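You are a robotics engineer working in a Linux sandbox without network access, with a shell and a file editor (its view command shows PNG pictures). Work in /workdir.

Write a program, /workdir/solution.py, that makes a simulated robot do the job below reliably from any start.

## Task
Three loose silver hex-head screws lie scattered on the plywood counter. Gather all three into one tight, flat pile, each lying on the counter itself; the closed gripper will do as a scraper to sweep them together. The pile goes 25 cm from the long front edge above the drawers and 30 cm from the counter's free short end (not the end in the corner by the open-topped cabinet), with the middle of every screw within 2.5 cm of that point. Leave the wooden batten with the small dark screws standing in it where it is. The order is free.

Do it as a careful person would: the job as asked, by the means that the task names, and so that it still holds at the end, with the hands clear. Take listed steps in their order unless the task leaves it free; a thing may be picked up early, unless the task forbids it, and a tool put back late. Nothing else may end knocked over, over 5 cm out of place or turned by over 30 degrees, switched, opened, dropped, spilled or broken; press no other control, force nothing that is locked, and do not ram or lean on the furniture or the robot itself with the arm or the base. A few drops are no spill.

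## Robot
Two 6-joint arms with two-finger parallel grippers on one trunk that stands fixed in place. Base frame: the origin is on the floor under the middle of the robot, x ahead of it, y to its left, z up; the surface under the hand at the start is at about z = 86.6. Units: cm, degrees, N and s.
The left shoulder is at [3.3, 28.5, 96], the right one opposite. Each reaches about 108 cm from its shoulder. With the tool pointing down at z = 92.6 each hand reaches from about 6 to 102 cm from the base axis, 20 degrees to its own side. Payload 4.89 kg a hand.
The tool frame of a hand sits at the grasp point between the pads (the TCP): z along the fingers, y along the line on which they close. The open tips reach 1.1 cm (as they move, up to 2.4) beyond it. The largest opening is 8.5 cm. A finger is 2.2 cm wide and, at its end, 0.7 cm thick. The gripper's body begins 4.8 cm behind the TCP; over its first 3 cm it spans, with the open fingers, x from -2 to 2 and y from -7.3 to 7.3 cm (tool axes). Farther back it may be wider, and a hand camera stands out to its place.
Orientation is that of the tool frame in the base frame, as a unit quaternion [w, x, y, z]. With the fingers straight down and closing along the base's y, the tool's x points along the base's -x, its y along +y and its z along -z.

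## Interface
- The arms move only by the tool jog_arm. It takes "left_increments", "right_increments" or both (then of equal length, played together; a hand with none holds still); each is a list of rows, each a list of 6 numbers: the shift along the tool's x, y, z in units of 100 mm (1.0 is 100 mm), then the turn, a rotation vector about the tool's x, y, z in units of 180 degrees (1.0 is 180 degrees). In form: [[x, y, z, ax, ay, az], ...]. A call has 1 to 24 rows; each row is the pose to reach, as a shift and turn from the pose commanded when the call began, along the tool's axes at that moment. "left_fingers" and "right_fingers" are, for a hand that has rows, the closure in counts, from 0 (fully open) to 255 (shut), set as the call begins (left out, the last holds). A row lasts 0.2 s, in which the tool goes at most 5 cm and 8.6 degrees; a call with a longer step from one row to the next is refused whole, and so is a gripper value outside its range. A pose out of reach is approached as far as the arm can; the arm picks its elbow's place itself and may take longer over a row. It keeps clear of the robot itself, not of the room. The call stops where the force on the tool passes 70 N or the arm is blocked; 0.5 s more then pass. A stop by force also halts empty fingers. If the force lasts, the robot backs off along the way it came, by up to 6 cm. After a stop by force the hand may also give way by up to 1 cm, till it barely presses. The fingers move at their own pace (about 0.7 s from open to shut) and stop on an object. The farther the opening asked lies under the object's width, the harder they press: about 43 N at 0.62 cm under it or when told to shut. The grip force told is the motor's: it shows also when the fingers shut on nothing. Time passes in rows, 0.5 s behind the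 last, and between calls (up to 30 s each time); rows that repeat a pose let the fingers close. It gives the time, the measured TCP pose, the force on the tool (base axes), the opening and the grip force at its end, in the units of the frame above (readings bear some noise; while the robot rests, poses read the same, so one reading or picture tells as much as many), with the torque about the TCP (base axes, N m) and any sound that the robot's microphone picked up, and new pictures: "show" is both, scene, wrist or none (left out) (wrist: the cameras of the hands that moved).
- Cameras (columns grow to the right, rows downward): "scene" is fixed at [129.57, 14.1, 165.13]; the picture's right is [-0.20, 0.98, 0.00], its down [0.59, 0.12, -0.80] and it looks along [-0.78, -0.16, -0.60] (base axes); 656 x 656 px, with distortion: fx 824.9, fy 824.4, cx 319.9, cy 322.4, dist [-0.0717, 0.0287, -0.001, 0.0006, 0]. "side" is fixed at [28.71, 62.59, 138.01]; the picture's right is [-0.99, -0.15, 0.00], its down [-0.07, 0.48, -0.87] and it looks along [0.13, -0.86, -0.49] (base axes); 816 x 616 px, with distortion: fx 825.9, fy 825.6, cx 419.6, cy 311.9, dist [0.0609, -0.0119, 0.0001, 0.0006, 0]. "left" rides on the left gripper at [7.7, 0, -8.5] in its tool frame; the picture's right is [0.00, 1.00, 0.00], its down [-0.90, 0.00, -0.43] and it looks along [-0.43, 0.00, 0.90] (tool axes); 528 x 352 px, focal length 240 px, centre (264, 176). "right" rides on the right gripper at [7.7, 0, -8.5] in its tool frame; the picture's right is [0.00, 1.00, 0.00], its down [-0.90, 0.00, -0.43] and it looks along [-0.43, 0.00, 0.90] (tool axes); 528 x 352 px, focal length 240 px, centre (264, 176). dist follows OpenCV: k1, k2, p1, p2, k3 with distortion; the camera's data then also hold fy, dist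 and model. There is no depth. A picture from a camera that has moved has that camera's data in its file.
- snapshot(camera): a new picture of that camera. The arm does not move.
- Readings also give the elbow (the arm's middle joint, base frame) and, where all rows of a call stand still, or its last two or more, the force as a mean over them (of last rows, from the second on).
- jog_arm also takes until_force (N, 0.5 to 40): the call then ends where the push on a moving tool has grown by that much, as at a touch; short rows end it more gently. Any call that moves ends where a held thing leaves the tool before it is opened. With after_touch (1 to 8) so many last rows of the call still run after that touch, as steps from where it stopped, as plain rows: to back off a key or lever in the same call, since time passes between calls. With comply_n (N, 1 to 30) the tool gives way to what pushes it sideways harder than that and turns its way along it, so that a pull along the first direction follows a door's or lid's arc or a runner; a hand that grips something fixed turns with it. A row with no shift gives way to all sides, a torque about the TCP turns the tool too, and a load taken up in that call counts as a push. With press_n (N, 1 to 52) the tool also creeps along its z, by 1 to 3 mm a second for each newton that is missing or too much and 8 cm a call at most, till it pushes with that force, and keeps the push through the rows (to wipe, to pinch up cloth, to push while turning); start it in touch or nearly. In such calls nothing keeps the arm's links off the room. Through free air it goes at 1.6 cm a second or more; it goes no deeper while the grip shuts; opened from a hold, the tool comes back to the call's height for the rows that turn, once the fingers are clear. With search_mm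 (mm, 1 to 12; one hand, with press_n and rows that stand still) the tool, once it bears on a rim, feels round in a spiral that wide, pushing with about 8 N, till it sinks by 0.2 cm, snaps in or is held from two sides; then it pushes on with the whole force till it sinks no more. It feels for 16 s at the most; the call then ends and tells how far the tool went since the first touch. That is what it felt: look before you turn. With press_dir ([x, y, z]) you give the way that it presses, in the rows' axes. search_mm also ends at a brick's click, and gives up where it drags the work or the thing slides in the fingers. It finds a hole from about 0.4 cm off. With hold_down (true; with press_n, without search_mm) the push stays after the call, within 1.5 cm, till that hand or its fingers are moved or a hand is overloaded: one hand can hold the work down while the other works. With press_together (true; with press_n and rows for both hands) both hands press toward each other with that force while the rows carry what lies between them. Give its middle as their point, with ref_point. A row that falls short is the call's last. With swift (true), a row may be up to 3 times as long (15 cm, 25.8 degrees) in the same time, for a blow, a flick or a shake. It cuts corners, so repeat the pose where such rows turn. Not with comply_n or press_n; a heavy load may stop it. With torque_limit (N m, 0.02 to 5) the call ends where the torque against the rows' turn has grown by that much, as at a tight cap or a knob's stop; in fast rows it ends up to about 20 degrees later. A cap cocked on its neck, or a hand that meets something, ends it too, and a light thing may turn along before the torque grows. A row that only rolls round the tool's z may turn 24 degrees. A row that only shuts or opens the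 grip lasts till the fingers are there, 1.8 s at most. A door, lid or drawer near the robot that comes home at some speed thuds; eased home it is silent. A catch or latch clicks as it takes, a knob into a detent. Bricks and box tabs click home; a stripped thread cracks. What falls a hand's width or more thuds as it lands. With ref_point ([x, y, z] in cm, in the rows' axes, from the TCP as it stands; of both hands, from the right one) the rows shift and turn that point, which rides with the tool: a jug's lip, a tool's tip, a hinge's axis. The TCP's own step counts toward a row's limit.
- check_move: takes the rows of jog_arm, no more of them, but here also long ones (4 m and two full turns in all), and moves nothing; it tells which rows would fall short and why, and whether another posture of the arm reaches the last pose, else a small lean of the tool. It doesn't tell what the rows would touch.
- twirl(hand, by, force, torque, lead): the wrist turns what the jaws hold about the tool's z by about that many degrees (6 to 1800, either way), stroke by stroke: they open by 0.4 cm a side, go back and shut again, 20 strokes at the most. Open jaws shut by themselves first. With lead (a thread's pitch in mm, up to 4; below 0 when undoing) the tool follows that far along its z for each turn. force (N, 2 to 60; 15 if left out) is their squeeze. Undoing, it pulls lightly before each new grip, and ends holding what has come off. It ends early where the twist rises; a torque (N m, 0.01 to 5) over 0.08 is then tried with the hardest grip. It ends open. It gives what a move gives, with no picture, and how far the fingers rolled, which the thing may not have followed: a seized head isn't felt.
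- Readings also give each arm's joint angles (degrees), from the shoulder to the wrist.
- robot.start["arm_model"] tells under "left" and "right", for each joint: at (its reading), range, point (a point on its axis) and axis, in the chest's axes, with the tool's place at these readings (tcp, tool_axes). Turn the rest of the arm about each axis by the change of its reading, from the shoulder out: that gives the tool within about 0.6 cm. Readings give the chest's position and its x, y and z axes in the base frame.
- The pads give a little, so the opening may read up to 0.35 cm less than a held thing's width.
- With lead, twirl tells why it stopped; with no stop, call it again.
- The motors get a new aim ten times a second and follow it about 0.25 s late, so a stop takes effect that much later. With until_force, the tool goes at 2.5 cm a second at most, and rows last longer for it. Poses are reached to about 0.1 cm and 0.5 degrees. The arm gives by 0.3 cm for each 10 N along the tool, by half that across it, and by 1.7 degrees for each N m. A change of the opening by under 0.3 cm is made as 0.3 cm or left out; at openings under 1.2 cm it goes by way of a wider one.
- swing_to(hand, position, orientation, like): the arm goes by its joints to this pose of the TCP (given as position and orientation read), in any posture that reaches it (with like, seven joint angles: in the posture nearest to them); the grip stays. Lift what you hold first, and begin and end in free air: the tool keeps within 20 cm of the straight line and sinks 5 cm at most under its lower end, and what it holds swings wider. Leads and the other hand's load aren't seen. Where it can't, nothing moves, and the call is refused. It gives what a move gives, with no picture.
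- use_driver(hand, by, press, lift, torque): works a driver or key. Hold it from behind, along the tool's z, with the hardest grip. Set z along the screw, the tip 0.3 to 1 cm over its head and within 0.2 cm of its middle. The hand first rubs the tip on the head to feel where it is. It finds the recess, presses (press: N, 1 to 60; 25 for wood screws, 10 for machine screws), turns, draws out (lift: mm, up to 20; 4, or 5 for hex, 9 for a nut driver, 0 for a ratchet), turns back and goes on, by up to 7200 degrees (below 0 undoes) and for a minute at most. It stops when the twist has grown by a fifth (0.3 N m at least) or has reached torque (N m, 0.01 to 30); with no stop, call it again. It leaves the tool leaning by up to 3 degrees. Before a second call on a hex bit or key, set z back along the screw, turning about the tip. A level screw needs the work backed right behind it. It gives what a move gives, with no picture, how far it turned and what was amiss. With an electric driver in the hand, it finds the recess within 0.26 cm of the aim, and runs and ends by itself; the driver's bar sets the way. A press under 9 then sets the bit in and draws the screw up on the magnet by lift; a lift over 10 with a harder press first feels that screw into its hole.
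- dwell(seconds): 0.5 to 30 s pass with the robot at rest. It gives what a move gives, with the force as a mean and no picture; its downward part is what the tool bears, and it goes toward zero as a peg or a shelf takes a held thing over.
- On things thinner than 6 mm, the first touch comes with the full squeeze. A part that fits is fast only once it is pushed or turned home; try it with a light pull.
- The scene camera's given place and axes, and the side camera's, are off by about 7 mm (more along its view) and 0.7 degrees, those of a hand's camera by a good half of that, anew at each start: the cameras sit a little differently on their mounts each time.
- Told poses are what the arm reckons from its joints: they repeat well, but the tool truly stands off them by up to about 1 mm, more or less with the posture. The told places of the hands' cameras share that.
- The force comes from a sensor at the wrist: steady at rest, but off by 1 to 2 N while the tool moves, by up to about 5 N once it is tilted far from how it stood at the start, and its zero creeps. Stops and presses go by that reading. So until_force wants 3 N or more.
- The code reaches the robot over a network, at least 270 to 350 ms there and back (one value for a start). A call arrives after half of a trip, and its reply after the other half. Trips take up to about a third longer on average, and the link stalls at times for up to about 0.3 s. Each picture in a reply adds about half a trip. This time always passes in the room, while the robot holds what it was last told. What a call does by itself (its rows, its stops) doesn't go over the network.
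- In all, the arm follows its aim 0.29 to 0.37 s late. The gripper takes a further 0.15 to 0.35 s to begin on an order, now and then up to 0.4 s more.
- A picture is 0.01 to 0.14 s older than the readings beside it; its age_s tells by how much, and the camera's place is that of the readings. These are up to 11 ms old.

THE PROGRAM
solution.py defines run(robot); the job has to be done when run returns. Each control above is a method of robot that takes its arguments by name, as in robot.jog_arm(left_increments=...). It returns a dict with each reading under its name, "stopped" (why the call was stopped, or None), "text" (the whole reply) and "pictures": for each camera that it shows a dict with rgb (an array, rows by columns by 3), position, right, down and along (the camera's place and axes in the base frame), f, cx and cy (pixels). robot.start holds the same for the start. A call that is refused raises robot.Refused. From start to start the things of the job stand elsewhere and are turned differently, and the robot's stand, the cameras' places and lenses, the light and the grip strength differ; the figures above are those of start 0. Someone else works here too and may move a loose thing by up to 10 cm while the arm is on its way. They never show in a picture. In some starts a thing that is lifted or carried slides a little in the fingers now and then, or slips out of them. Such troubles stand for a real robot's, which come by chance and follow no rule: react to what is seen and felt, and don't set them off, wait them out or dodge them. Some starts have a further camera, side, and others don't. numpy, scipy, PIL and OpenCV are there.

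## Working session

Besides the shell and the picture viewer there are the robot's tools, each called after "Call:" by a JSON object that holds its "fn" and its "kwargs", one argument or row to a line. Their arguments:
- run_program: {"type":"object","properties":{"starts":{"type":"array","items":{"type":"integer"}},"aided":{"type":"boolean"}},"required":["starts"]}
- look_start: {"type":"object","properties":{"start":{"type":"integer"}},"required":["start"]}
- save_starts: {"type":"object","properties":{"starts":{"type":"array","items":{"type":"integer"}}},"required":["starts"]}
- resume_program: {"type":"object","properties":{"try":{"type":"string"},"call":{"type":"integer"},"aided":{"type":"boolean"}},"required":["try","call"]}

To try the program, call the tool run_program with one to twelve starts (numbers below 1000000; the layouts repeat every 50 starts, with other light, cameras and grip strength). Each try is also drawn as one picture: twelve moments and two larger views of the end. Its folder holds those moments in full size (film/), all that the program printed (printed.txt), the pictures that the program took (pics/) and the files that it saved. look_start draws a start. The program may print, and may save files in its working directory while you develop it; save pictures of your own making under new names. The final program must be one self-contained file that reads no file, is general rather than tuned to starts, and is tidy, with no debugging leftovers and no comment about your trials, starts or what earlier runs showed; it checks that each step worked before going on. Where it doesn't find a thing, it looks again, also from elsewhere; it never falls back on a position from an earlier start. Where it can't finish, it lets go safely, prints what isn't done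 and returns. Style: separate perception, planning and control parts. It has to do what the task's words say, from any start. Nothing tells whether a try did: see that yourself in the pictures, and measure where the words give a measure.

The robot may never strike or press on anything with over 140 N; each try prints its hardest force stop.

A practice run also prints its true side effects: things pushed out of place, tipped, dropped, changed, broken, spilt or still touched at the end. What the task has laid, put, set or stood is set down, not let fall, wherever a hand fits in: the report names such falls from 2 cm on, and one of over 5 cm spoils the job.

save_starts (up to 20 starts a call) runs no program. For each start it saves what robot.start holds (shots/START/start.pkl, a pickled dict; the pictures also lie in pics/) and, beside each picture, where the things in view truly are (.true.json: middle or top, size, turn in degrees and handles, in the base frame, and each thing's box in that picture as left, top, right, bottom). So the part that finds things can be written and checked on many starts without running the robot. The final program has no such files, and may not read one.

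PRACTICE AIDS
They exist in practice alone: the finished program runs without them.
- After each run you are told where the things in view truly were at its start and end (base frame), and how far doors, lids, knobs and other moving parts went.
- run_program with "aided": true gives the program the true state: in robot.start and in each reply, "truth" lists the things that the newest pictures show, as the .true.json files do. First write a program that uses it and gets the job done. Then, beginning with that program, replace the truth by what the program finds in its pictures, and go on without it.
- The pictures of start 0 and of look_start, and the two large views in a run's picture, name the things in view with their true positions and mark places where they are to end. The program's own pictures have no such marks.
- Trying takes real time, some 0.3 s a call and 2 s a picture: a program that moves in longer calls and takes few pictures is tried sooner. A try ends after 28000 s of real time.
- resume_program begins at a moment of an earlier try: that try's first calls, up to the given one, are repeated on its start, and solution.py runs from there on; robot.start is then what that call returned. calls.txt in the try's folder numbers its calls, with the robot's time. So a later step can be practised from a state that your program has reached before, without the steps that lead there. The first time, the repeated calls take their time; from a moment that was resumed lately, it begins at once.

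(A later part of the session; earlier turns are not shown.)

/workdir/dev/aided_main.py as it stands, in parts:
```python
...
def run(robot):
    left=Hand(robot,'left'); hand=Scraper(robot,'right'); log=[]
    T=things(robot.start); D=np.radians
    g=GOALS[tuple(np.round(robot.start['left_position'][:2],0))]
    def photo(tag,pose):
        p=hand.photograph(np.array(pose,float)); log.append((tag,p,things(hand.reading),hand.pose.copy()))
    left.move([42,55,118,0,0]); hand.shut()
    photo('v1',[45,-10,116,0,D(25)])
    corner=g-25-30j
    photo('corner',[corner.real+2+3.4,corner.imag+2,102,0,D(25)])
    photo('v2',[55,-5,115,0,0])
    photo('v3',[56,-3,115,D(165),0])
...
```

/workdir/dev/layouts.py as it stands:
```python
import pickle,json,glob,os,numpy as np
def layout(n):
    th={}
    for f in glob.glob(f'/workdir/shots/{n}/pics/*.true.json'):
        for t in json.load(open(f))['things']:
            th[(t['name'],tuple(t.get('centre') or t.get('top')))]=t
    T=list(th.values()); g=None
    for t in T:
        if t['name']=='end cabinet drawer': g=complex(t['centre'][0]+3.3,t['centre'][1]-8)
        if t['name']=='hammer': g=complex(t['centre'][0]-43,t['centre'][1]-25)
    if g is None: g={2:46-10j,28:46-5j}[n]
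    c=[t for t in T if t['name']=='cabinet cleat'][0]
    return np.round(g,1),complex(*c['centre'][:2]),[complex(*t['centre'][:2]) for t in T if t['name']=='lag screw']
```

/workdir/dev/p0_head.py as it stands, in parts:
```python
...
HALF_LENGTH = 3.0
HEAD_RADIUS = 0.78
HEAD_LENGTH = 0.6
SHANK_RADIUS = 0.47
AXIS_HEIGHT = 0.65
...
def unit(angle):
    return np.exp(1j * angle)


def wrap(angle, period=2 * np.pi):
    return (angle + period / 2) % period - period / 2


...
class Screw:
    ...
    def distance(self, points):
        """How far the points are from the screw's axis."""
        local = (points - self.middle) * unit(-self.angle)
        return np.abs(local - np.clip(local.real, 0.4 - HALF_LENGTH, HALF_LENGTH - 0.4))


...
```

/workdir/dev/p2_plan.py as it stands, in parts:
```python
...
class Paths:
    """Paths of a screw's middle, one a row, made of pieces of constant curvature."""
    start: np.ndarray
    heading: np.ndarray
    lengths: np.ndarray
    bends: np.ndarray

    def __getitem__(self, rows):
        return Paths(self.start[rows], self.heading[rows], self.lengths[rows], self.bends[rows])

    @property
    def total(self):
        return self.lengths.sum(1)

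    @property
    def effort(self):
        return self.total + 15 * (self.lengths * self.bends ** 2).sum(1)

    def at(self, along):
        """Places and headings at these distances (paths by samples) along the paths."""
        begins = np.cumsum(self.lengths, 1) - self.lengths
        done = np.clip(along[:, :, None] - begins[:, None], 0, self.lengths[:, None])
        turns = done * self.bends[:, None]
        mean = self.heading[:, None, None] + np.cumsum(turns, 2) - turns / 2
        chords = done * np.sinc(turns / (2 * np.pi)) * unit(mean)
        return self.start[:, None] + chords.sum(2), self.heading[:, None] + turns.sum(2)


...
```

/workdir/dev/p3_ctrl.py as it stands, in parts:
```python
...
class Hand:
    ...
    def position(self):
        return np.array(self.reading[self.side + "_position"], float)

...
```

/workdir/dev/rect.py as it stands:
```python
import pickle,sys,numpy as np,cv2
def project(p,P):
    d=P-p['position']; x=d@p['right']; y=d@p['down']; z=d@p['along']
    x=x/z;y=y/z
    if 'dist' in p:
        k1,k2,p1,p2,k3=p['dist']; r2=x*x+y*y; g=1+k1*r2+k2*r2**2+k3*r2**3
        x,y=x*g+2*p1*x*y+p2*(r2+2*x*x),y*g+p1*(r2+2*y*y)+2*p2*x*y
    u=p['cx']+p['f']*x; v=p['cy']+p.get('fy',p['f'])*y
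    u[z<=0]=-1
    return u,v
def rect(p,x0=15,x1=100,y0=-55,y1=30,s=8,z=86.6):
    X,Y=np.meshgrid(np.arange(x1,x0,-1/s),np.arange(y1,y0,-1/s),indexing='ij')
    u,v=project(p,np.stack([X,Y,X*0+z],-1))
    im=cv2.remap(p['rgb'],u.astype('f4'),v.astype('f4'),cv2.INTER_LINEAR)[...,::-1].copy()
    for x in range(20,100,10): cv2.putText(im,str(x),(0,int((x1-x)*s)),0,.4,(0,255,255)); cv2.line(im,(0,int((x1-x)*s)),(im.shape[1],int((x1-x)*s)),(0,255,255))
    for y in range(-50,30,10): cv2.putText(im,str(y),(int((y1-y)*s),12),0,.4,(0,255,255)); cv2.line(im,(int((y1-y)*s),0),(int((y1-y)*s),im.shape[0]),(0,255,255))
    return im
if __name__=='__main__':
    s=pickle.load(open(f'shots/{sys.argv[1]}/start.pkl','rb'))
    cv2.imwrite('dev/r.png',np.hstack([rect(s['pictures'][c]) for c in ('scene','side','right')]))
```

View /workdir/dev/g.png

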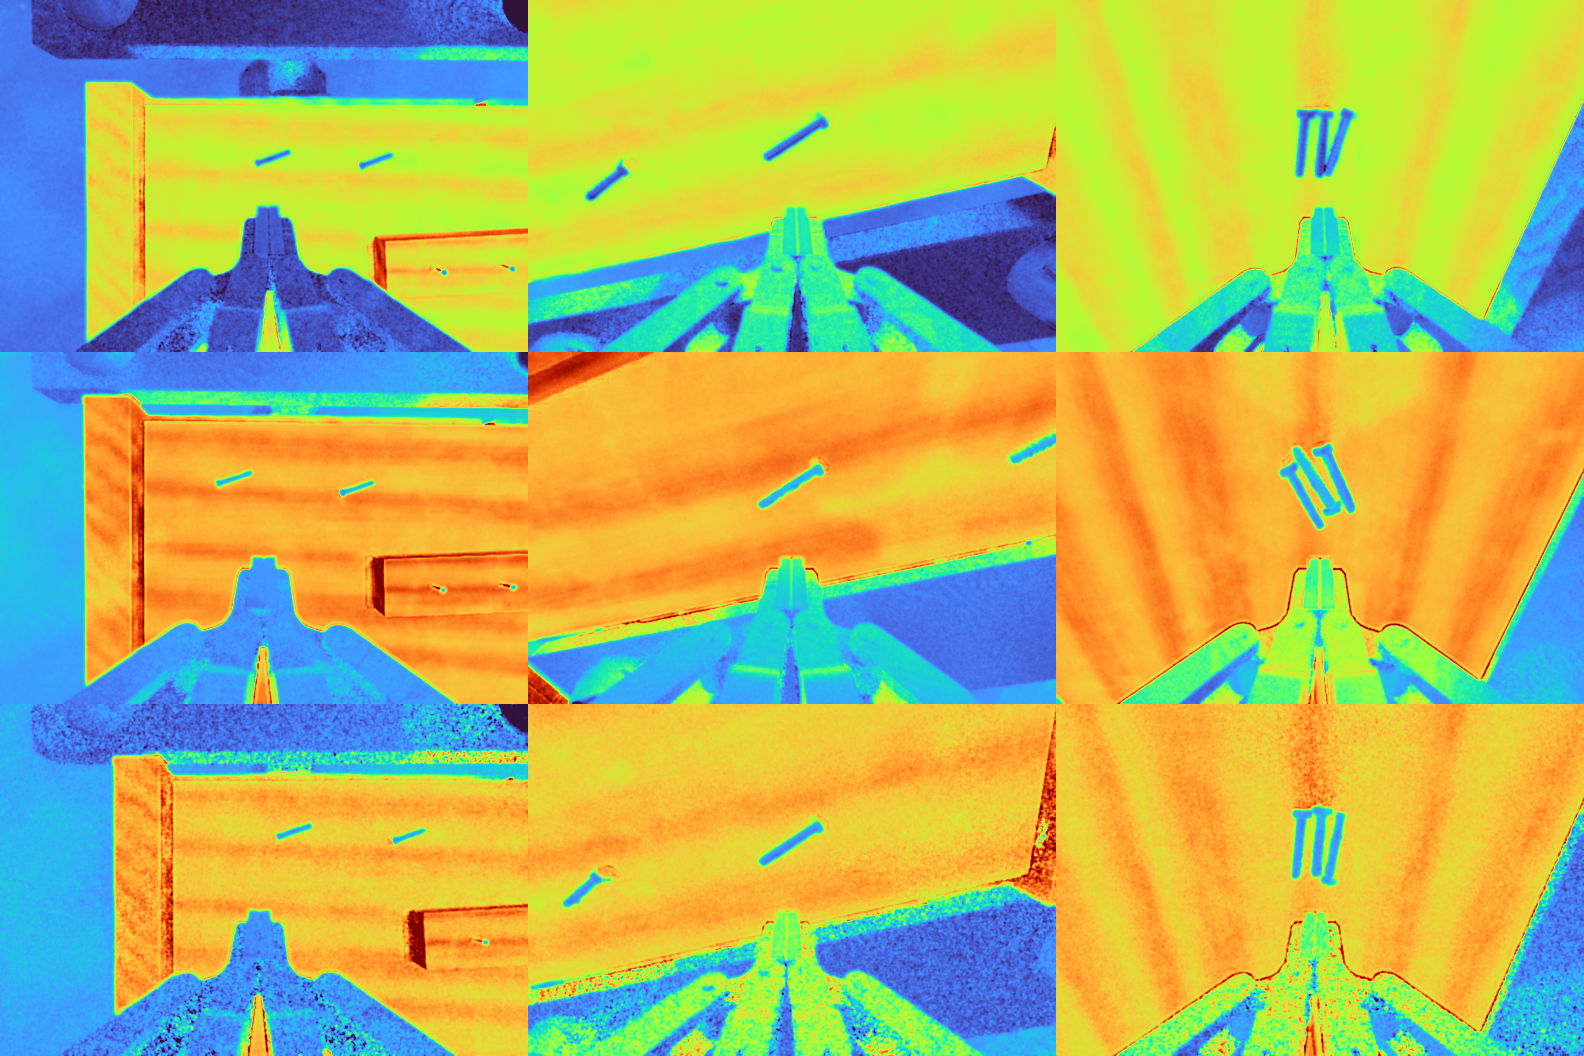

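```bash
cd /workdir && python3 - <<'E'
import pickle,cv2,numpy as np,json,sys
sys.path.insert(0,'dev')
from rect import project
exec(open('dev/layouts.py').read())
out=[]
for n in range(40):
    s=pickle.load(open(f'shots/{n}/start.pkl','rb')); p=s['pictures']['right']; g=layout(n)[0]
    rgb=cv2.GaussianBlur(p['rgb'].astype('f4'),(0,0),0.7)
    l=np.log(rgb+15); w=(l[...,0]+l[...,1])/2-l[...,2]
    def samp(P):
        u,v=project(p,P); ok=(u>2)&(u<525)&(v>2)&(v<185)
        return w[v[ok].astype(int),u[ok].astype(int)],rgb.mean(2)[v[ok].astype(int),u[ok].astype(int)]
    def box(a0,a1,b0,b1):
        X,Y=np.meshgrid(np.arange(a0,a1,.2),np.arange(b0,b1,.2)); return np.stack([X.ravel()+g.real-25,Y.ravel()+g.imag-30,X.ravel()*0+86.6],1)
    r=[samp(box(8,55,12,35)),samp(box(2,55,1.5,6)),samp(box(0,55,-12,-2))]
    f=lambda x,q: np.percentile(x,q) if len(x) else np.nan
    print(n,'wood %.2f (%.2f %.2f) L%3.0f | panel %.2f (%.2f) L%3.0f/%3.0f | floor %.2f (%.2f) L%3.0f'%(f(r[0][0],50),f(r[0][0],5),f(r[0][0],95),f(r[0][1],50),f(r[1][0],50),f(r[1][0],2),f(r[1][1],50),f(r[1][1],2),f(r[2][0],50),f(r[2][0],98),f(r[2][1],50)),p['rgb'].shape[:2],{c:s['pictures'][c].get('model') for c in s['pictures'] if s['pictures'][c].get('model')})
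E
```

```text
0 wood 0.28 (0.26 0.33) L127 | panel 0.30 (0.28) L 92/ 76 | floor -0.03 (-0.01) L115 (352, 528) {'scene': 'radial', 'side': 'radial'}
1 wood 0.38 (0.36 0.42) L133 | panel 0.40 (0.37) L 92/ 62 | floor 0.07 (0.09) L122 (352, 528) {'scene': 'radial', 'side': 'radial'}
2 wood 0.31 (0.28 0.36) L113 | panel 0.30 (0.27) L 93/ 82 | floor -0.01 (0.01) L 97 (352, 528) {'scene': 'radial', 'side': 'radial'}
3 wood 0.38 (0.34 0.42) L117 | panel 0.33 (0.28) L 93/ 81 | floor 0.02 (0.18) L 94 (352, 528) {'scene': 'radial', 'side': 'radial'}
4 wood 0.38 (0.35 0.42) L142 | panel 0.40 (0.37) L100/ 89 | floor 0.06 (0.08) L124 (352, 528) {'scene': 'radial', 'side': 'radial'}
5 wood 0.38 (0.34 0.42) L129 | panel 0.36 (0.34) L 99/ 89 | floor 0.05 (0.06) L102 (352, 528) {'scene': 'radial', 'side': 'radial'}
6 wood 0.41 (0.36 0.45) L115 | panel 0.43 (0.37) L 80/ 55 | floor 0.08 (0.10) L112 (352, 528) {'scene': 'radial', 'side': 'radial'}
7 wood 0.34 (0.31 0.39) L113 | panel 0.36 (0.33) L 89/ 79 | floor 0.02 (0.05) L100 (352, 528) {'scene': 'radial', 'side': 'radial'}
8 wood 0.37 (0.34 0.41) L102 | panel 0.34 (0.29) L 82/ 71 | floor 0.05 (0.08) L 80 (352, 528) {'scene': 'radial', 'side': 'radial'}
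9 wood 0.37 (0.33 0.41) L124 | panel 0.36 (0.35) L 92/ 83 | floor 0.02 (0.05) L102 (352, 528) {'scene': 'radial', 'side': 'radial'}
10 wood 0.32 (0.29 0.36) L 90 | panel 0.34 (0.31) L 94/ 69 | floor 0.01 (0.03) L122 (352, 528) {'scene': 'radial', 'side': 'radial'}
11 wood 0.37 (0.34 0.41) L126 | panel 0.37 (0.35) L 98/ 88 | floor 0.04 (0.06) L115 (352, 528) {'scene': 'radial', 'side': 'radial'}
12 wood 0.36 (0.34 0.41) L145 | panel 0.38 (0.34) L102/ 75 | floor 0.03 (0.05) L140 (352, 528) {'scene': 'radial', 'side': 'radial'}
13 wood 0.39 (0.35 0.43) L120 | panel 0.36 (0.32) L 88/ 78 | floor 0.06 (0.10) L 85 (352, 528) {'scene': 'radial', 'side': 'radial'}
14 wood 0.37 (0.33 0.42) L131 | panel 0.40 (0.38) L104/ 93 | floor 0.04 (0.07) L125 (352, 528) {'scene': 'radial', 'side': 'radial'}
15 wood 0.38 (0.35 0.42) L113 | panel 0.37 (0.35) L 93/ 82 | floor 0.06 (0.09) L 94 (352, 528) {'scene': 'radial', 'side': 'radial'}
16 wood 0.35 (0.32 0.38) L120 | panel 0.32 (0.28) L100/ 89 | floor 0.02 (0.04) L101 (352, 528) {'scene': 'radial', 'side': 'radial'}
17 wood 0.38 (0.35 0.42) L124 | panel 0.40 (0.35) L 83/ 53 | floor 0.05 (0.07) L105 (352, 528) {'scene': 'radial', 'side': 'radial'}
18 wood 0.41 (0.37 0.45) L118 | panel 0.40 (0.37) L 88/ 77 | floor 0.08 (0.10) L100 (352, 528) {'scene': 'radial', 'side': 'radial'}
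19 wood 0.38 (0.35 0.42) L145 | panel 0.39 (0.37) L102/ 89 | floor 0.07 (0.09) L125 (352, 528) {'scene': 'radial', 'side': 'radial'}
20 wood 0.42 (0.39 0.46) L115 | panel 0.36 (0.31) L 94/ 80 | floor 0.08 (0.25) L 88 (352, 528) {'scene': 'radial', 'side': 'radial'}
21 wood 0.31 (0.28 0.35) L 96 | panel 0.35 (0.33) L109/ 98 | floor -0.00 (0.02) L132 (352, 528) {'scene': 'radial', 'side': 'radial'}
22 wood 0.35 (0.32 0.39) L125 | panel 0.36 (0.33) L 87/ 64 | floor 0.02 (0.04) L110 (352, 528) {'scene': 'radial', 'side': 'radial'}
23 wood 0.37 (0.34 0.41) L120 | panel 0.36 (0.34) L 87/ 78 | floor 0.02 (0.04) L 97 (352, 528) {'scene': 'radial', 'side': 'radial'}
24 wood 0.37 (0.34 0.42) L 95 | panel 0.33 (0.30) L 90/ 79 | floor 0.05 (0.20) L 87 (352, 528) {'scene': 'radial', 'side': 'radial'}
25 wood 0.35 (0.32 0.39) L120 | panel 0.35 (0.32) L 86/ 74 | floor 0.01 (0.04) L109 (352, 528) {'scene': 'radial', 'side': 'radial'}
26 wood 0.38 (0.35 0.42) L134 | panel 0.39 (0.37) L 95/ 83 | floor 0.04 (0.07) L115 (352, 528) {'scene': 'radial', 'side': 'radial'}
27 wood 0.39 (0.36 0.43) L145 | panel 0.38 (0.36) L104/ 94 | floor 0.05 (0.06) L118 (352, 528) {'scene': 'radial', 'side': 'radial'}
28 wood 0.38 (0.34 0.43) L121 | panel 0.39 (0.36) L105/ 94 | floor 0.05 (0.08) L119 (352, 528) {'scene': 'radial', 'side': 'radial'}
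29 wood 0.30 (0.26 0.35) L115 | panel 0.33 (0.31) L112/100 | floor -0.02 (0.01) L140 (352, 528) {'scene': 'radial', 'side': 'radial'}
30 wood 0.34 (0.30 0.38) L116 | panel 0.35 (0.32) L 83/ 73 | floor -0.00 (0.03) L101 (352, 528) {'scene': 'radial', 'side': 'radial'}
31 wood 0.38 (0.35 0.42) L115 | panel 0.37 (0.34) L 89/ 80 | floor 0.06 (0.07) L 94 (352, 528) {'scene': 'radial', 'side': 'radial'}
32 wood 0.39 (0.36 0.43) L132 | panel 0.37 (0.35) L101/ 90 | floor 0.07 (0.09) L101 (352, 528) {'scene': 'radial', 'side': 'radial'}
33 wood 0.37 (0.34 0.41) L131 | panel 0.37 (0.35) L 91/ 82 | floor 0.04 (0.06) L105 (352, 528) {'scene': 'radial', 'side': 'radial'}
34 wood 0.39 (0.36 0.43) L 82 | panel 0.41 (0.39) L 99/ 90 | floor 0.07 (0.09) L104 (352, 528) {'scene': 'radial', 'side': 'radial'}
35 wood 0.38 (0.35 0.42) L101 | panel 0.38 (0.36) L 80/ 70 | floor 0.06 (0.08) L101 (352, 528) {'scene': 'radial', 'side': 'radial'}
36 wood 0.40 (0.36 0.45) L143 | panel 0.41 (0.39) L102/ 91 | floor 0.06 (0.08) L111 (352, 528) {'scene': 'radial', 'side': 'radial'}
37 wood 0.40 (0.37 0.44) L117 | panel 0.41 (0.39) L 83/ 74 | floor 0.07 (0.10) L 97 (352, 528) {'scene': 'radial', 'side': 'radial'}
38 wood 0.41 (0.38 0.46) L140 | panel 0.42 (0.40) L108/ 98 | floor 0.08 (0.11) L127 (352, 528) {'scene': 'radial', 'side': 'radial'}
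39 wood 0.39 (0.36 0.43) L120 | panel 0.36 (0.32) L 91/ 80 | floor 0.06 (0.09) L 93 (352, 528) {'scene': 'radial', 'side': 'radial'}
```

```bash
cd /workdir && python3 - <<'E'
import pickle,cv2,numpy as np
from scipy import ndimage
ims=[]
for n in (0,2,6,7):
    L=pickle.load(open(f'runs/008_start{n}/log.pkl','rb'))
    row=[]
    for i in (0,2,3):
        l=np.log(L[i][1]['rgb'].astype('f4').mean(2)+15)
        def g(s): return ndimage.gaussian_filter(l,s,order=(0,1))+1j*ndimage.gaussian_filter(l,s,order=(1,0))
        e=np.abs(g(1.2)-g(3.0))
        row.append(cv2.applyColorMap(np.clip(e/0.04*255,0,255).astype('u1'),cv2.COLORMAP_TURBO))
    ims.append(np.hstack(row))
cv2.imwrite('dev/g.png',np.vstack(ims))
E
```

```text
(no output)
```

View /workdir/dev/g.png

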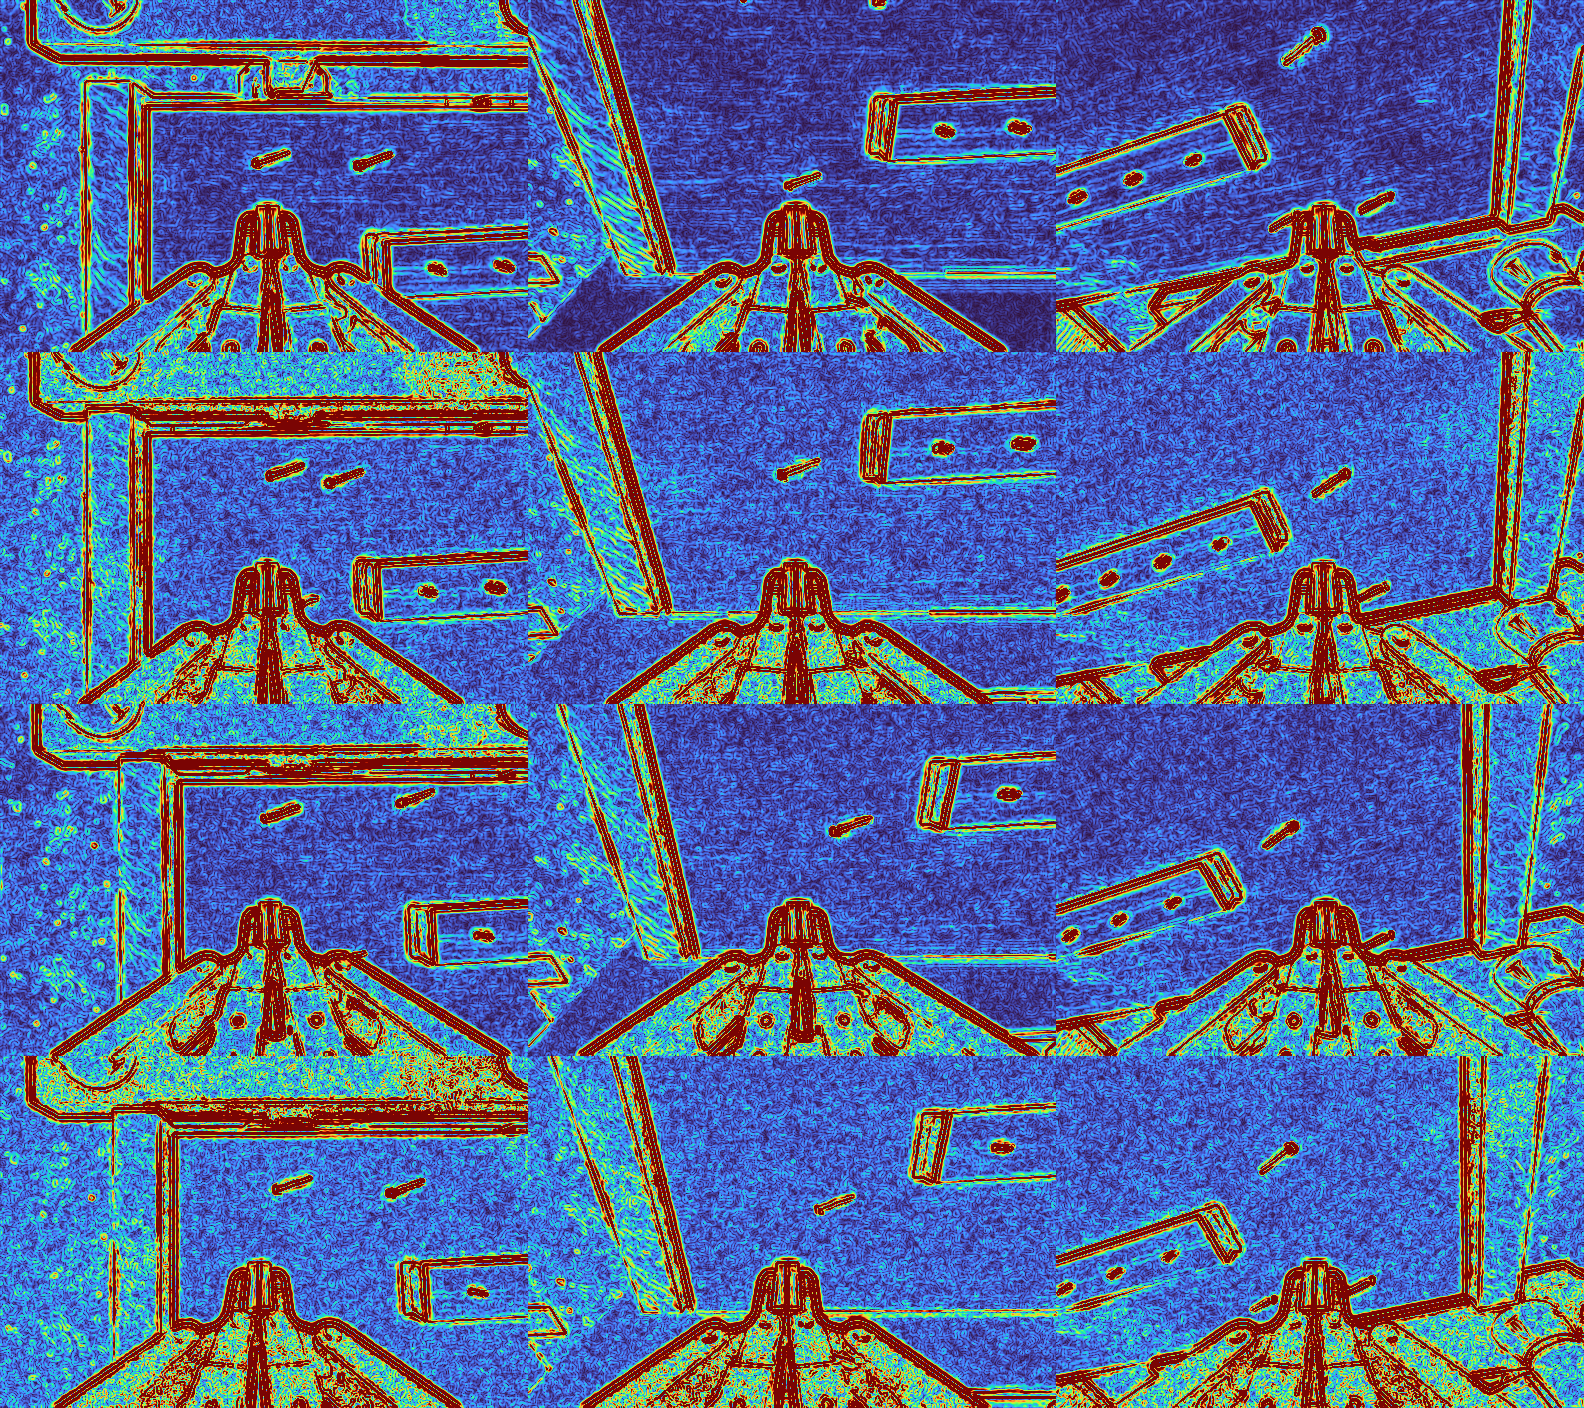

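```bash
cd /workdir && cat > dev/p1_perc.py <<'E'
# --------------------------------------------------------------------------
# Perception
# --------------------------------------------------------------------------

WOOD_CONTRAST = 0.32            # how much warmer wood looks than anything grey
EDGE_STRENGTH = 0.021
SMALLEST_OBSTACLE = 8.5
AXIS_SLOPE = 0.05               # a lying screw rises toward its head
SCREW_PARTS = ((HALF_LENGTH - HEAD_LENGTH / 2, HEAD_LENGTH / 2, HEAD_RADIUS),
               (0.0, HALF_LENGTH, SHANK_RADIUS))        # centre, half length, radius
# Half the outline of the shut gripper in its own camera, in focal lengths from the centre.
GRIPPER_OUTLINE = np.array([(0.10, 0.05), (0.18, 0.10), (0.22, 0.27), (0.38, 0.27), (1.2, 0.75)])
MOUNT_SPREAD = np.array([0.4, 0.4, 0.4, 0.008, 0.008, 0.008])


def disc(radius):
    size = 2 * int(round(radius)) + 1
    return cv2.getStructuringElement(cv2.MORPH_ELLIPSE, (size, size))


def grow(mask, radius):
    return cv2.dilate(mask.astype(np.uint8), disc(radius)) > 0


def patches(mask):
    """The pixels (column + i row) of each connected part of a mask."""
    labels, _ = ndimage.label(mask, np.ones((3, 3)))
    return [columns + 1j * rows for rows, columns in ndimage.value_indices(labels, ignore_value=0).values()]


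def lookup(image, pixels, outside=0.0):
    pixels = np.asarray(pixels)
    values = ndimage.map_coordinates(image, [pixels.imag.ravel(), pixels.real.ravel()],
                                     output=float, order=1, cval=outside)
    return values.reshape(pixels.shape)


class View:
    """A picture from the hand's camera, tied to the counter's plane."""

    def __init__(self, picture, level, mount):
        self.picture = picture
        self.focal, self.centre = picture["f"], complex(picture["cx"], picture["cy"])
        self.adjust(level, mount)
        rgb = np.asarray(picture["rgb"], np.float32)
        if picture.get("dist") is not None:
            ideal = np.array([[self.focal, 0, picture["cx"]], [0, self.focal, picture["cy"]], [0, 0, 1]])
            lens = ideal.copy()
            lens[1, 1] = picture.get("fy", self.focal)
            rgb = cv2.undistort(rgb, lens, np.array(picture["dist"], float), None, ideal)
        rows, columns = np.indices(rgb.shape[:2])
        self.grid = columns + 1j * rows
        outline = np.r_[GRIPPER_OUTLINE, GRIPPER_OUTLINE[::-1] * (-1, 1)] * self.focal + (picture["cx"], picture["cy"])
        self.clear = cv2.fillPoly(np.ones(rgb.shape[:2], np.uint8), [outline.astype(np.int32)], 0) > 0
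        self.brightness = np.log(rgb.mean(2) + 15)
        red, green, blue = np.log(cv2.GaussianBlur(rgb, (0, 0), 0.7) + 15).transpose(2, 0, 1)
        self.warmth = (red + green) / 2 - blue
        wood_warmth = max(np.percentile(self.warmth[self.clear], 88) - 0.03, 0.22)
        self.wood = self.clear & (self.warmth > wood_warmth - WOOD_CONTRAST / 2)

    def adjust(self, level, mount):
        """Set the counter's height and the camera's shift and turn on its mount."""
        axes = np.array([self.picture[name] for name in ("right", "down", "along")], float)
        self.level = level
        self.position = np.asarray(self.picture["position"], float) + mount[:3] @ axes
        self.axes = Rotation.from_rotvec(mount[3:]).as_matrix().T @ axes

    @property
    def foot(self):
        return complex(*self.position[:2])

    @property
    def height(self):
        return self.position[2] - self.level

    def rays(self, pixels):
        flat = (np.asarray(pixels) - self.centre) / self.focal
        return np.stack([flat.real, flat.imag, np.ones(flat.shape)], -1) @ self.axes

    def places(self, pixels, height=0.0):
        """Where the pixels' rays come down to that height over the counter."""
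        x, y, z = np.moveaxis(self.rays(pixels), -1, 0)
        return self.foot + (x + 1j * y) * (self.height - height) / np.maximum(-z, 0.05)

    def pixels(self, places, height=0.0):
        way = np.asarray(places) - self.foot
        x, y, z = np.moveaxis(np.stack([way.real, way.imag, np.full(way.shape, height - self.height)], -1)
                              @ self.axes.T, -1, 0)
        return self.centre + self.focal * (x + 1j * y) / np.maximum(z, 0.05)

    def shows(self, screw, margin=0.8):
        """Whether a screw at that place would be wholly in the picture."""
        around = np.add.outer(np.linspace(-1, 1, 5) * (HALF_LENGTH + margin), [-1j * margin, 1j * margin])
        pixels = self.pixels(screw.middle + around * unit(screw.angle), AXIS_HEIGHT)
        return lookup(self.clear, pixels).min() > 0.5

    def coarseness(self, place):
        """The length on the counter that a pixel covers at that place."""
        pixel = self.pixels(place)
        return np.abs(self.places(pixel + np.array([1, 1j])) - place).max()

    def wood_patch(self):
        """The pixels of the largest stretch of wood."""
        solid = grow(~grow(~self.wood, 2), 2)
        return max(patches(solid), key=len, default=np.zeros(0, complex))


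def fill(shape, pixels):
    mask = np.zeros(shape, bool)
    mask[pixels.imag.astype(int), pixels.real.astype(int)] = True
    return mask


def find_corner(view):
    """The counter's front corner at its free end and the direction from there to the back, or None."""
    wood = fill(view.wood.shape, view.wood_patch())
    rim = wood & grow(~wood, 1) & ~grow(~view.clear, 3)
    points = view.places(view.grid[rim])
    points = points[np.abs(points - view.foot) < 2 * view.height]
    if len(points) < 60:
        return None
    tolerance = 2.5 * view.height / view.focal

    def on_end(direction):
        inward = (points * unit(-direction)).imag
        return inward < np.partition(inward, 10)[10] + tolerance

    direction = max(np.radians(np.arange(-35, 35, 0.25)), key=lambda angle: on_end(angle).sum())
    for _ in range(2):
        end = (points * unit(-direction))[on_end(direction)]
        if len(end) < 30:
            return None
        direction += np.polyfit(end.real, end.imag, 1)[0]
    local = points * unit(-direction)
    end = local[on_end(direction)]
    strip = local[np.abs(local.imag - np.median(end.imag) - 2.75) < 2.0]
    front = strip[np.abs(strip.real - end.real.min()) < 1.5]
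    if len(front) < 10 or np.ptp(front.imag) < 3.0:
        return None
    corner = complex(np.median(front.real), np.median(end.imag))
    return (corner - (1 + 1j) * tolerance / 5) * unit(direction), direction


class Blob:
    """A grey patch on the wood, to be explained by one or more screws."""

    def __init__(self, view, metal, pixels):
        self.view = view
        self.metal = lookup(metal, pixels)
        rays = view.rays(pixels)
        self.rays = rays / np.linalg.norm(rays, axis=1, keepdims=True)
        self.places = view.places(pixels, AXIS_HEIGHT)
        self.blur = 0.5 * view.height / -rays[:, 2] / view.focal

    def silhouette(self, x, y, angle):
        """How much of each pixel a screw with that pose would cover."""
        axis = np.array([np.cos(angle), np.sin(angle), AXIS_SLOPE])
        offset = self.view.position - (x, y, self.view.level + AXIS_HEIGHT)
        cos = self.rays @ axis
        sin = np.sqrt(np.maximum(1 - cos ** 2, 0.01))
        across = np.abs(self.rays @ np.cross(axis, offset)) / sin
        along = (offset @ axis - cos * (self.rays @ offset)) / sin ** 2
        outside = [np.maximum(across - radius, (np.abs(along - centre) - half) * sin
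                              - np.sqrt(np.maximum(radius ** 2 - across ** 2, 0)) * np.abs(cos))
                   for centre, half, radius in SCREW_PARTS]
        return 0.5 - 0.5 * np.tanh(np.min(outside, 0) / (2 * self.blur))

    def cover(self, poses):
        return np.max([self.silhouette(*pose) for pose in np.reshape(poses, (-1, 3))], 0)

    def seeds(self):
        """Rough poses of up to three screws that cover the patch without overlapping."""
        stride = len(self.places) // 1500 + 1
        places, votes = self.places[::stride], 2 * self.metal[::stride] - 1
        middle = places[votes > 0].mean()
        cell, candidates = 0.2, []
        bins = np.arange(-11, 11, cell)
        for angle in np.radians(np.arange(0, 180, 5)):
            local = (places - middle) * unit(-angle)
            tally = np.histogram2d(local.real, local.imag, (bins, bins), weights=votes)[0]
            score = ndimage.uniform_filter(tally, (29, 5), mode="constant")
            peaks = (score == ndimage.maximum_filter(score, (9, 5))) & (score > 0)
            for i, j in np.argwhere(peaks):
                place = middle + complex(bins[i] + cell / 2, bins[j] + cell / 2) * unit(angle)
                candidates.append((score[i, j], place, angle))
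        candidates = [Screw(*c[1:]) for c in sorted(candidates, key=lambda c: -c[0])[:70]]
        covers = np.array([np.zeros(len(places))] + [c.distance(places) < SHANK_RADIUS + 0.05 for c in candidates])
        gain, overlap = covers @ votes, 1.5 * covers @ covers.T
        gain[1:] -= 0.35 * gain.max()
        total = (gain[:, None, None] + gain[:, None] + gain
                 - overlap[:, :, None] - overlap[:, None] - overlap)
        chosen = [candidates[k - 1] for k in np.unravel_index(total.argmax(), total.shape) if k]
        return np.array([(c.middle.real, c.middle.imag, c.angle) for c in chosen])

    def fit(self, poses):
        result = least_squares(lambda guess: self.cover(guess) - self.metal, poses.ravel(),
                               x_scale=np.tile([0.1, 0.1, 0.04], len(poses)), ftol=1e-3, max_nfev=20)
        return result.cost, result.x.reshape(-1, 3)

    def screws(self):
        poses = self.seeds()
        if not len(poses):
            return []
        cost, poses = self.fit(poses)
        for k in range(len(poses)):
            turned = poses.copy()
            turned[k, 2] += np.pi
            cost, poses = min((cost, poses), self.fit(turned), key=lambda fit: fit[0])
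        cover = self.cover(poses)
        self.match = np.minimum(cover, self.metal).sum() / np.maximum(cover, self.metal).sum()
        if self.match < 0.5:
            return []
        return [Screw(complex(x, y), wrap(angle)) for x, y, angle in poses]


def find_screws(view):
    """The loose screws that lie wholly in the picture."""
    patch = view.wood_patch()
    if len(patch) < 1000:
        return []
    hull = cv2.convexHull(np.c_[patch.real, patch.imag].astype(np.int32))
    top = view.clear & (cv2.fillConvexPoly(np.zeros(view.clear.shape, np.uint8), hull, 1) > 0)
    weight = (~grow(~view.wood, 2)).astype(np.float32)
    local_wood = (cv2.GaussianBlur(view.warmth * weight, (0, 0), 10)
                  / np.maximum(cv2.GaussianBlur(weight, (0, 0), 10), 1e-6))
    metal = np.clip((local_wood - view.warmth) / WOOD_CONTRAST, 0, 1)
    found = []
    for pixels in patches(grow(top & ~view.wood, 1)):
        places = view.places(pixels)
        extent = np.abs(places - places.mean()).max()
        if 2.3 < extent < 9.0 and view.coarseness(places.mean()) < 0.35:
            around = grow(fill(top.shape, pixels), 3) & top
            found += Blob(view, metal, view.grid[around]).screws()
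    return [screw for screw in found if view.shows(screw, margin=0.4)]
E
cat > dev/evalscrews.py <<'E'
import pickle,sys,time
exec(open('/workdir/dev/p0_head.py').read()); exec(open('/workdir/dev/p1_perc.py').read())
M=[]
_s=Blob.screws
def scr(self):
    self.match=0; r=_s(self); M.append((round(float(self.match),2),len(r))); return r
Blob.screws=scr
for d in sys.argv[1:]:
    L=pickle.load(open(f'/workdir/runs/{d}/log.pkl','rb'))
    for i,(tag,p,T,pose) in enumerate(L):
        t0=time.time(); M.clear(); v=View(p,86.6,np.zeros(6)); S=find_screws(v); dt=time.time()-t0
        TS=[Screw(complex(*t['centre'][:2]),np.radians(t['yaw'])) for t in T if t['name']=='lag screw']
        vis=sum(v.shows(s) for s in TS); out=[]
        for s in S:
            t=min(TS,key=lambda t:abs(t.middle-s.middle)); e=(s.middle-t.middle)*unit(-pose[3])
            out.append('(%.2f %.2f %.0f h%.0f)'%(e.real,e.imag,np.degrees(wrap(s.angle-t.angle,np.pi)),np.degrees(s.angle)))
        print(i,tag,'%.1fs'%dt,len(S),vis,'MISS' if len(S)<vis else '',*out,M)
E
python3 dev/evalscrews.py 008_start0 008_start3
```

```text
0 v1 0.3s 2 2  (-0.06 -0.06 -0 h-70) (-0.08 0.20 0 h-70) [(0.58, 1), (0.37, 0), (0.83, 1), (0.75, 1), (0.45, 0)]
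1 corner 0.1s 1 0  (-13.23 -26.79 -19 h91) [(0.7, 1), (0.58, 1)]
2 v2 0.1s 0 0  [(0.72, 1)]
3 v3 0.1s 1 1  (0.00 -0.03 -0 h-70) [(0.79, 1), (0.81, 1)]
4 cal 0.2s 2 2  (0.20 0.08 1 h-69) (0.82 -1.09 0 h110) [(0.79, 1), (0.75, 1)]
5 cal 0.3s 2 1  (-2.94 10.97 1 h111) (0.18 0.21 -0 h-70) [(0.54, 2), (0.37, 0), (0.73, 1), (0.82, 1)]
6 cal 0.2s 2 1  (-7.28 -14.37 -22 h-92) (0.03 0.13 -0 h-70) [(0.57, 1), (0.69, 1), (0.69, 1)]
7 new 0.1s 1 1  (-0.00 0.09 0 h-70) [(0.71, 1)]
8 after 0.2s 1 1  (0.10 -0.01 2 h-98) [(0.56, 1), (0.74, 1)]
9 after 0.2s 1 1  (0.08 0.01 2 h-93) [(0.71, 1), (0.79, 1)]
10 new 0.2s 2 2  (0.04 0.04 -0 h-70) (0.11 -0.22 0 h-95) [(0.71, 1), (0.76, 1), (0.72, 1)]
11 after 0.2s 1 1  (0.07 0.09 -1 h-34) [(0.75, 1), (0.78, 1), (0.42, 0)]
12 after 0.2s 2 2  (0.06 -0.07 1 h-94) (0.09 0.18 -2 h-80) [(0.78, 1), (0.74, 1), (0.44, 0)]
13 after 0.2s 2 2  (0.09 -0.02 2 h-94) (0.11 0.10 -2 h-97) [(0.77, 2)]
14 new 0.2s 3 1  (-0.65 -11.10 -19 h-89) (0.04 0.07 1 h-69) (5.98 -13.48 -21 h89) [(0.68, 1), (0.71, 1), (0.71, 1)]
15 after 0.1s 1 1  (0.18 0.19 -1 h-54) [(0.77, 1)]
16 after 0.3s 3 3  (-0.01 -0.06 -1 h-96) (-0.01 0.05 3 h-93) (0.37 0.11 -2 h47) [(0.0, 0), (0.0, 0), (0.8, 2), (0.74, 1)]
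17 after 0.2s 1 1  (0.23 0.07 -1 h-141) [(0.72, 1), (0.79, 2)]
18 after 0.2s 3 2  (0.17 0.24 4 h-93) (0.23 0.18 0 h-108) (0.18 0.08 -3 h-98) [(0.75, 3)]
19 final 0.3s 3 3  (-0.04 0.09 1 h-107) (-0.06 0.04 4 h-93) (0.07 0.01 -2 h-97) [(0.82, 3)]
20 final 0.3s 3 3  (0.22 0.13 1 h73) (0.14 0.08 -3 h-98) (0.23 0.24 4 h-93) [(0.74, 3)]
21 end 0.4s 6 3  (0.06 0.13 3 h-94) (0.09 0.04 1 h-107) (0.03 0.01 -3 h-98) (18.95 -35.68 7 h92) (22.48 -35.71 2 h-93) (29.42 -35.75 8 h93) [(0.82, 3), (0.59, 2), (0.8, 2)]
0 v1 0.4s 5 2  (-11.65 24.32 -25 h-95) (-0.63 -0.00 -1 h-71) (-0.47 0.64 -1 h-71) (13.65 -25.44 70 h180) (7.46 -25.40 70 h180) [(0.48, 0), (0.66, 1), (0.84, 1), (0.81, 1), (0.55, 2)]
1 corner 0.1s 1 0  (0.17 0.70 -1 h-71) [(0.0, 0), (0.0, 0), (0.8, 1)]
2 v2 0.2s 1 1  (-0.37 0.04 -0 h-70) [(0.77, 1), (0.37, 0), (0.44, 0)]
3 v3 0.2s 2 2  (-0.77 0.23 -0 h-70) (-0.36 0.26 -2 h-72) [(0.0, 0), (0.84, 1), (0.8, 1)]
4 cal 0.3s 1 1  (-0.30 0.05 -0 h-70) [(0.79, 1), (0.26, 0), (0.33, 0), (0.38, 0), (0.44, 0)]
5 cal 0.1s 1 1  (-0.17 -0.00 -0 h-70) [(0.78, 1)]
6 cal 0.2s 2 2  (-0.15 0.04 -0 h-70) (-0.22 -0.46 -0 h-70) [(0.76, 1), (0.77, 1), (0.77, 1)]
7 new 0.2s 1 1  (-0.18 -0.04 -1 h-71) [(0.29, 0), (0.76, 1)]
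8 after 0.2s 0 0  [(0.78, 1), (0.81, 1)]
9 after 0.1s 1 1  (-0.19 0.14 1 h-58) [(0.83, 1)]
10 after 0.2s 2 2  (-0.18 0.21 3 h-125) (-0.28 -0.37 1 h-69) [(0.82, 1), (0.81, 1), (0.82, 1)]
11 after 0.1s 1 1  (-0.20 0.16 2 h156) [(0.81, 1)]
12 after 0.2s 3 3  (-0.31 -0.30 1 h-69) (-0.17 0.23 2 h121) (0.09 0.76 0 h-70) [(0.71, 1), (0.77, 1), (0.78, 1), (0.0, 0)]
13 new 0.2s 2 2  (-0.20 0.09 -0 h-70) (-0.10 0.67 2 h121) [(0.78, 1), (0.76, 1)]
14 after 0.2s 2 2  (-0.22 0.02 1 h-60) (-0.14 0.43 3 h122) [(0.77, 1), (0.74, 1), (0.68, 1)]
15 after 0.3s 2 2  (-0.19 0.05 1 h-64) (-0.16 0.25 3 h122) [(0.46, 0), (0.84, 2), (0.78, 1), (0.0, 0)]
16 new 0.3s 1 1  (-0.20 0.06 -0 h-70) [(0.77, 1), (0.81, 2), (0.51, 1)]
17 after 0.3s 3 3  (-0.19 0.13 -2 h-78) (-0.29 -0.19 5 h124) (-0.20 -0.25 -2 h-67) [(0.8, 1), (0.83, 2), (0.4, 0)]
18 after 0.2s 3 3  (-0.09 0.19 -2 h-68) (-0.19 -0.12 -1 h-66) (-0.20 0.01 4 h123) [(0.78, 1), (0.84, 2)]
19 after 0.3s 3 2  (-0.14 0.15 3 h122) (-0.13 0.12 -3 h-64) (-0.16 -0.05 1 h-64) [(0.8, 3), (0.0, 0)]
20 final 0.3s 3 3  (-0.23 -0.05 1 h-64) (-0.07 0.11 3 h122) (-0.04 -0.02 -3 h-64) [(0.83, 3), (0.83, 1)]
21 final 0.3s 3 2  (-0.26 0.09 1 h-64) (-0.25 -0.17 -3 h-64) (-0.20 -0.14 3 h122) [(0.84, 3)]
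22 end 0.4s 4 3  (-0.50 0.10 1 h-64) (-0.42 -0.14 3 h122) (-0.51 -0.09 -3 h-64) (20.84 -35.72 -29 h90) [(0.88, 3), (0.44, 0), (0.59, 1)]<string>:175: RuntimeWarning: Mean of empty slice.
numpy/_core/_methods.py:144: RuntimeWarning: invalid value encountered in scalar divide
  ret = ret.dtype.type(ret / rcount)
```

```bash
cd /workdir && python3 - <<'E'
s=open('dev/p1_perc.py').read()
old=s[s.index('def find_screws(view):'):]
new='''def find_screws(view):
    """The loose screws that lie wholly in the picture."""
    wood = fill(view.wood.shape, view.wood_patch())
    top = view.clear & ndimage.binary_fill_holes(~grow(~grow(wood, view.focal / view.height), view.focal / view.height))
    weight = (~grow(~view.wood, 2)).astype(np.float32)
    local_wood = (cv2.GaussianBlur(view.warmth * weight, (0, 0), 10)
                  / np.maximum(cv2.GaussianBlur(weight, (0, 0), 10), 1e-6))
    metal = np.clip((local_wood - view.warmth) / WOOD_CONTRAST, 0, 1)
    found = []
    for pixels in patches(top & (metal > 0.5)):
        places = view.places(pixels)
        extent = np.abs(places - places.mean()).max()
        if 2.0 < extent < 9.0 and view.coarseness(places.mean()) < 0.35:
            inside = fill(top.shape, pixels)
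            around = grow(inside, 4) & view.clear
            b = Blob(view, metal, view.grid[around])
            b.bright = view.brightness[inside].mean() - np.median(view.brightness[grow(inside,6) & ~grow(inside,3) & view.clear])
            b.ring = view.wood[grow(inside,6) & ~grow(inside,2) & view.clear].mean()
            for s in b.screws():
                s.b = b; found.append(s)
    return [screw for screw in found if view.shows(screw, margin=0.4)]
'''
open('dev/p1_perc.py','w').write(s.replace(old,new))
E
cat > dev/evalscrews.py <<'E'
import pickle,sys,time
exec(open('/workdir/dev/p0_head.py').read()); exec(open('/workdir/dev/p1_perc.py').read())
good=[]
for d in sys.argv[1:]:
    L=pickle.load(open(f'/workdir/runs/{d}/log.pkl','rb'))
    for i,(tag,p,T,pose) in enumerate(L):
        v=View(p,86.6,np.zeros(6)); S=find_screws(v)
        TS=[Screw(complex(*t['centre'][:2]),np.radians(t['yaw'])) for t in T if t['name']=='lag screw']
        for t in TS:
            if v.shows(t,1.3) and v.coarseness(t.middle)<0.3 and not any(abs(s.middle-t.middle)<2 for s in S): print(d,i,tag,'MISS',np.round(v.pixels(t.middle)))
        for s in S:
            t=min(TS,key=lambda t:abs(t.middle-s.middle)) if TS else Screw(0,0)
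            st=(s.b.match,s.b.bright,s.b.ring,abs(wrap(s.angle-t.angle,np.pi))*57.3)
            if abs(t.middle-s.middle)>2 or st[3]>7: print(d,i,tag,'FALSE',np.round(v.pixels(s.middle)),round(abs(t.middle-s.middle),1),np.round(st,2))
            else: good.append(st)
print(len(good)); print(np.percentile(good,[0,1,5,50,95,100],axis=0).round(2))
E
python3 dev/evalscrews.py 008_start{0..7}
```

```text
008_start3 1 corner FALSE (279+150j) 25.5 [ 0.87 -0.22  0.52 20.02]
008_start4 0 v1 FALSE (143+121j) 31.4 [ 0.83 -0.27  0.5  70.12]
008_start4 15 after FALSE (371+192j) 1.2 [ 0.71 -0.09  1.    8.5 ]
008_start6 0 v1 FALSE (118+95j) 27.5 [ 9.000e-01 -7.000e-02  5.000e-01  7.002e+01]
008_start7 1 corner FALSE (412+184j) 15.3 [ 0.54  0.03  0.79 21.69]
334
[[ 0.63 -0.28  0.91  0.01]
 [ 0.64 -0.23  0.92  0.02]
 [ 0.67 -0.14  0.95  0.09]
 [ 0.75  0.02  1.    1.13]
 [ 0.84  0.24  1.    3.86]
 [ 0.88  0.54  1.    6.48]]
```

```bash
cd /workdir && cat > dev/showfit.py <<'E'
import pickle,sys,time
exec(open('/workdir/dev/p0_head.py').read()); exec(open('/workdir/dev/p1_perc.py').read())
rows=[]
for d,i in [('008_start0',7),('008_start0',19),('008_start1',-2),('008_start3',-2),('008_start6',-2),('008_start7',-2),('008_start4',15)]:
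    L=pickle.load(open(f'/workdir/runs/{d}/log.pkl','rb')); tag,p,T,pose=L[i]
    v=View(p,86.6,np.zeros(6)); S=find_screws(v); b=S[0].b; S=[s for s in S if s.b is b]
    px=np.round(v.pixels(b.places,AXIS_HEIGHT)); r,c=px.imag.astype(int),px.real.astype(int)
    m=np.zeros(v.clear.shape); m[r,c]=b.metal; cv=m*0; cv[r,c]=b.cover([(s.middle.real,s.middle.imag,s.angle) for s in S])
    r0,c0=max(int(r.mean())-52,0),int(c.mean())-52; sl=np.s_[r0:r0+104,c0:c0+104]
    g=lambda a: np.repeat((np.clip(a,0,1)*255).astype('u1')[...,None],3,2)
    rows.append(np.vstack([p['rgb'][sl][...,::-1],g(m[sl]),g(cv[sl]),g(0.5+(m-cv)[sl]/1.5)]))
cv2.imwrite('dev/g.png',cv2.resize(np.hstack(rows),None,fx=2.2,fy=2.2,interpolation=cv2.INTER_CUBIC))
E
python3 dev/showfit.py
```

```text
(no output)
```

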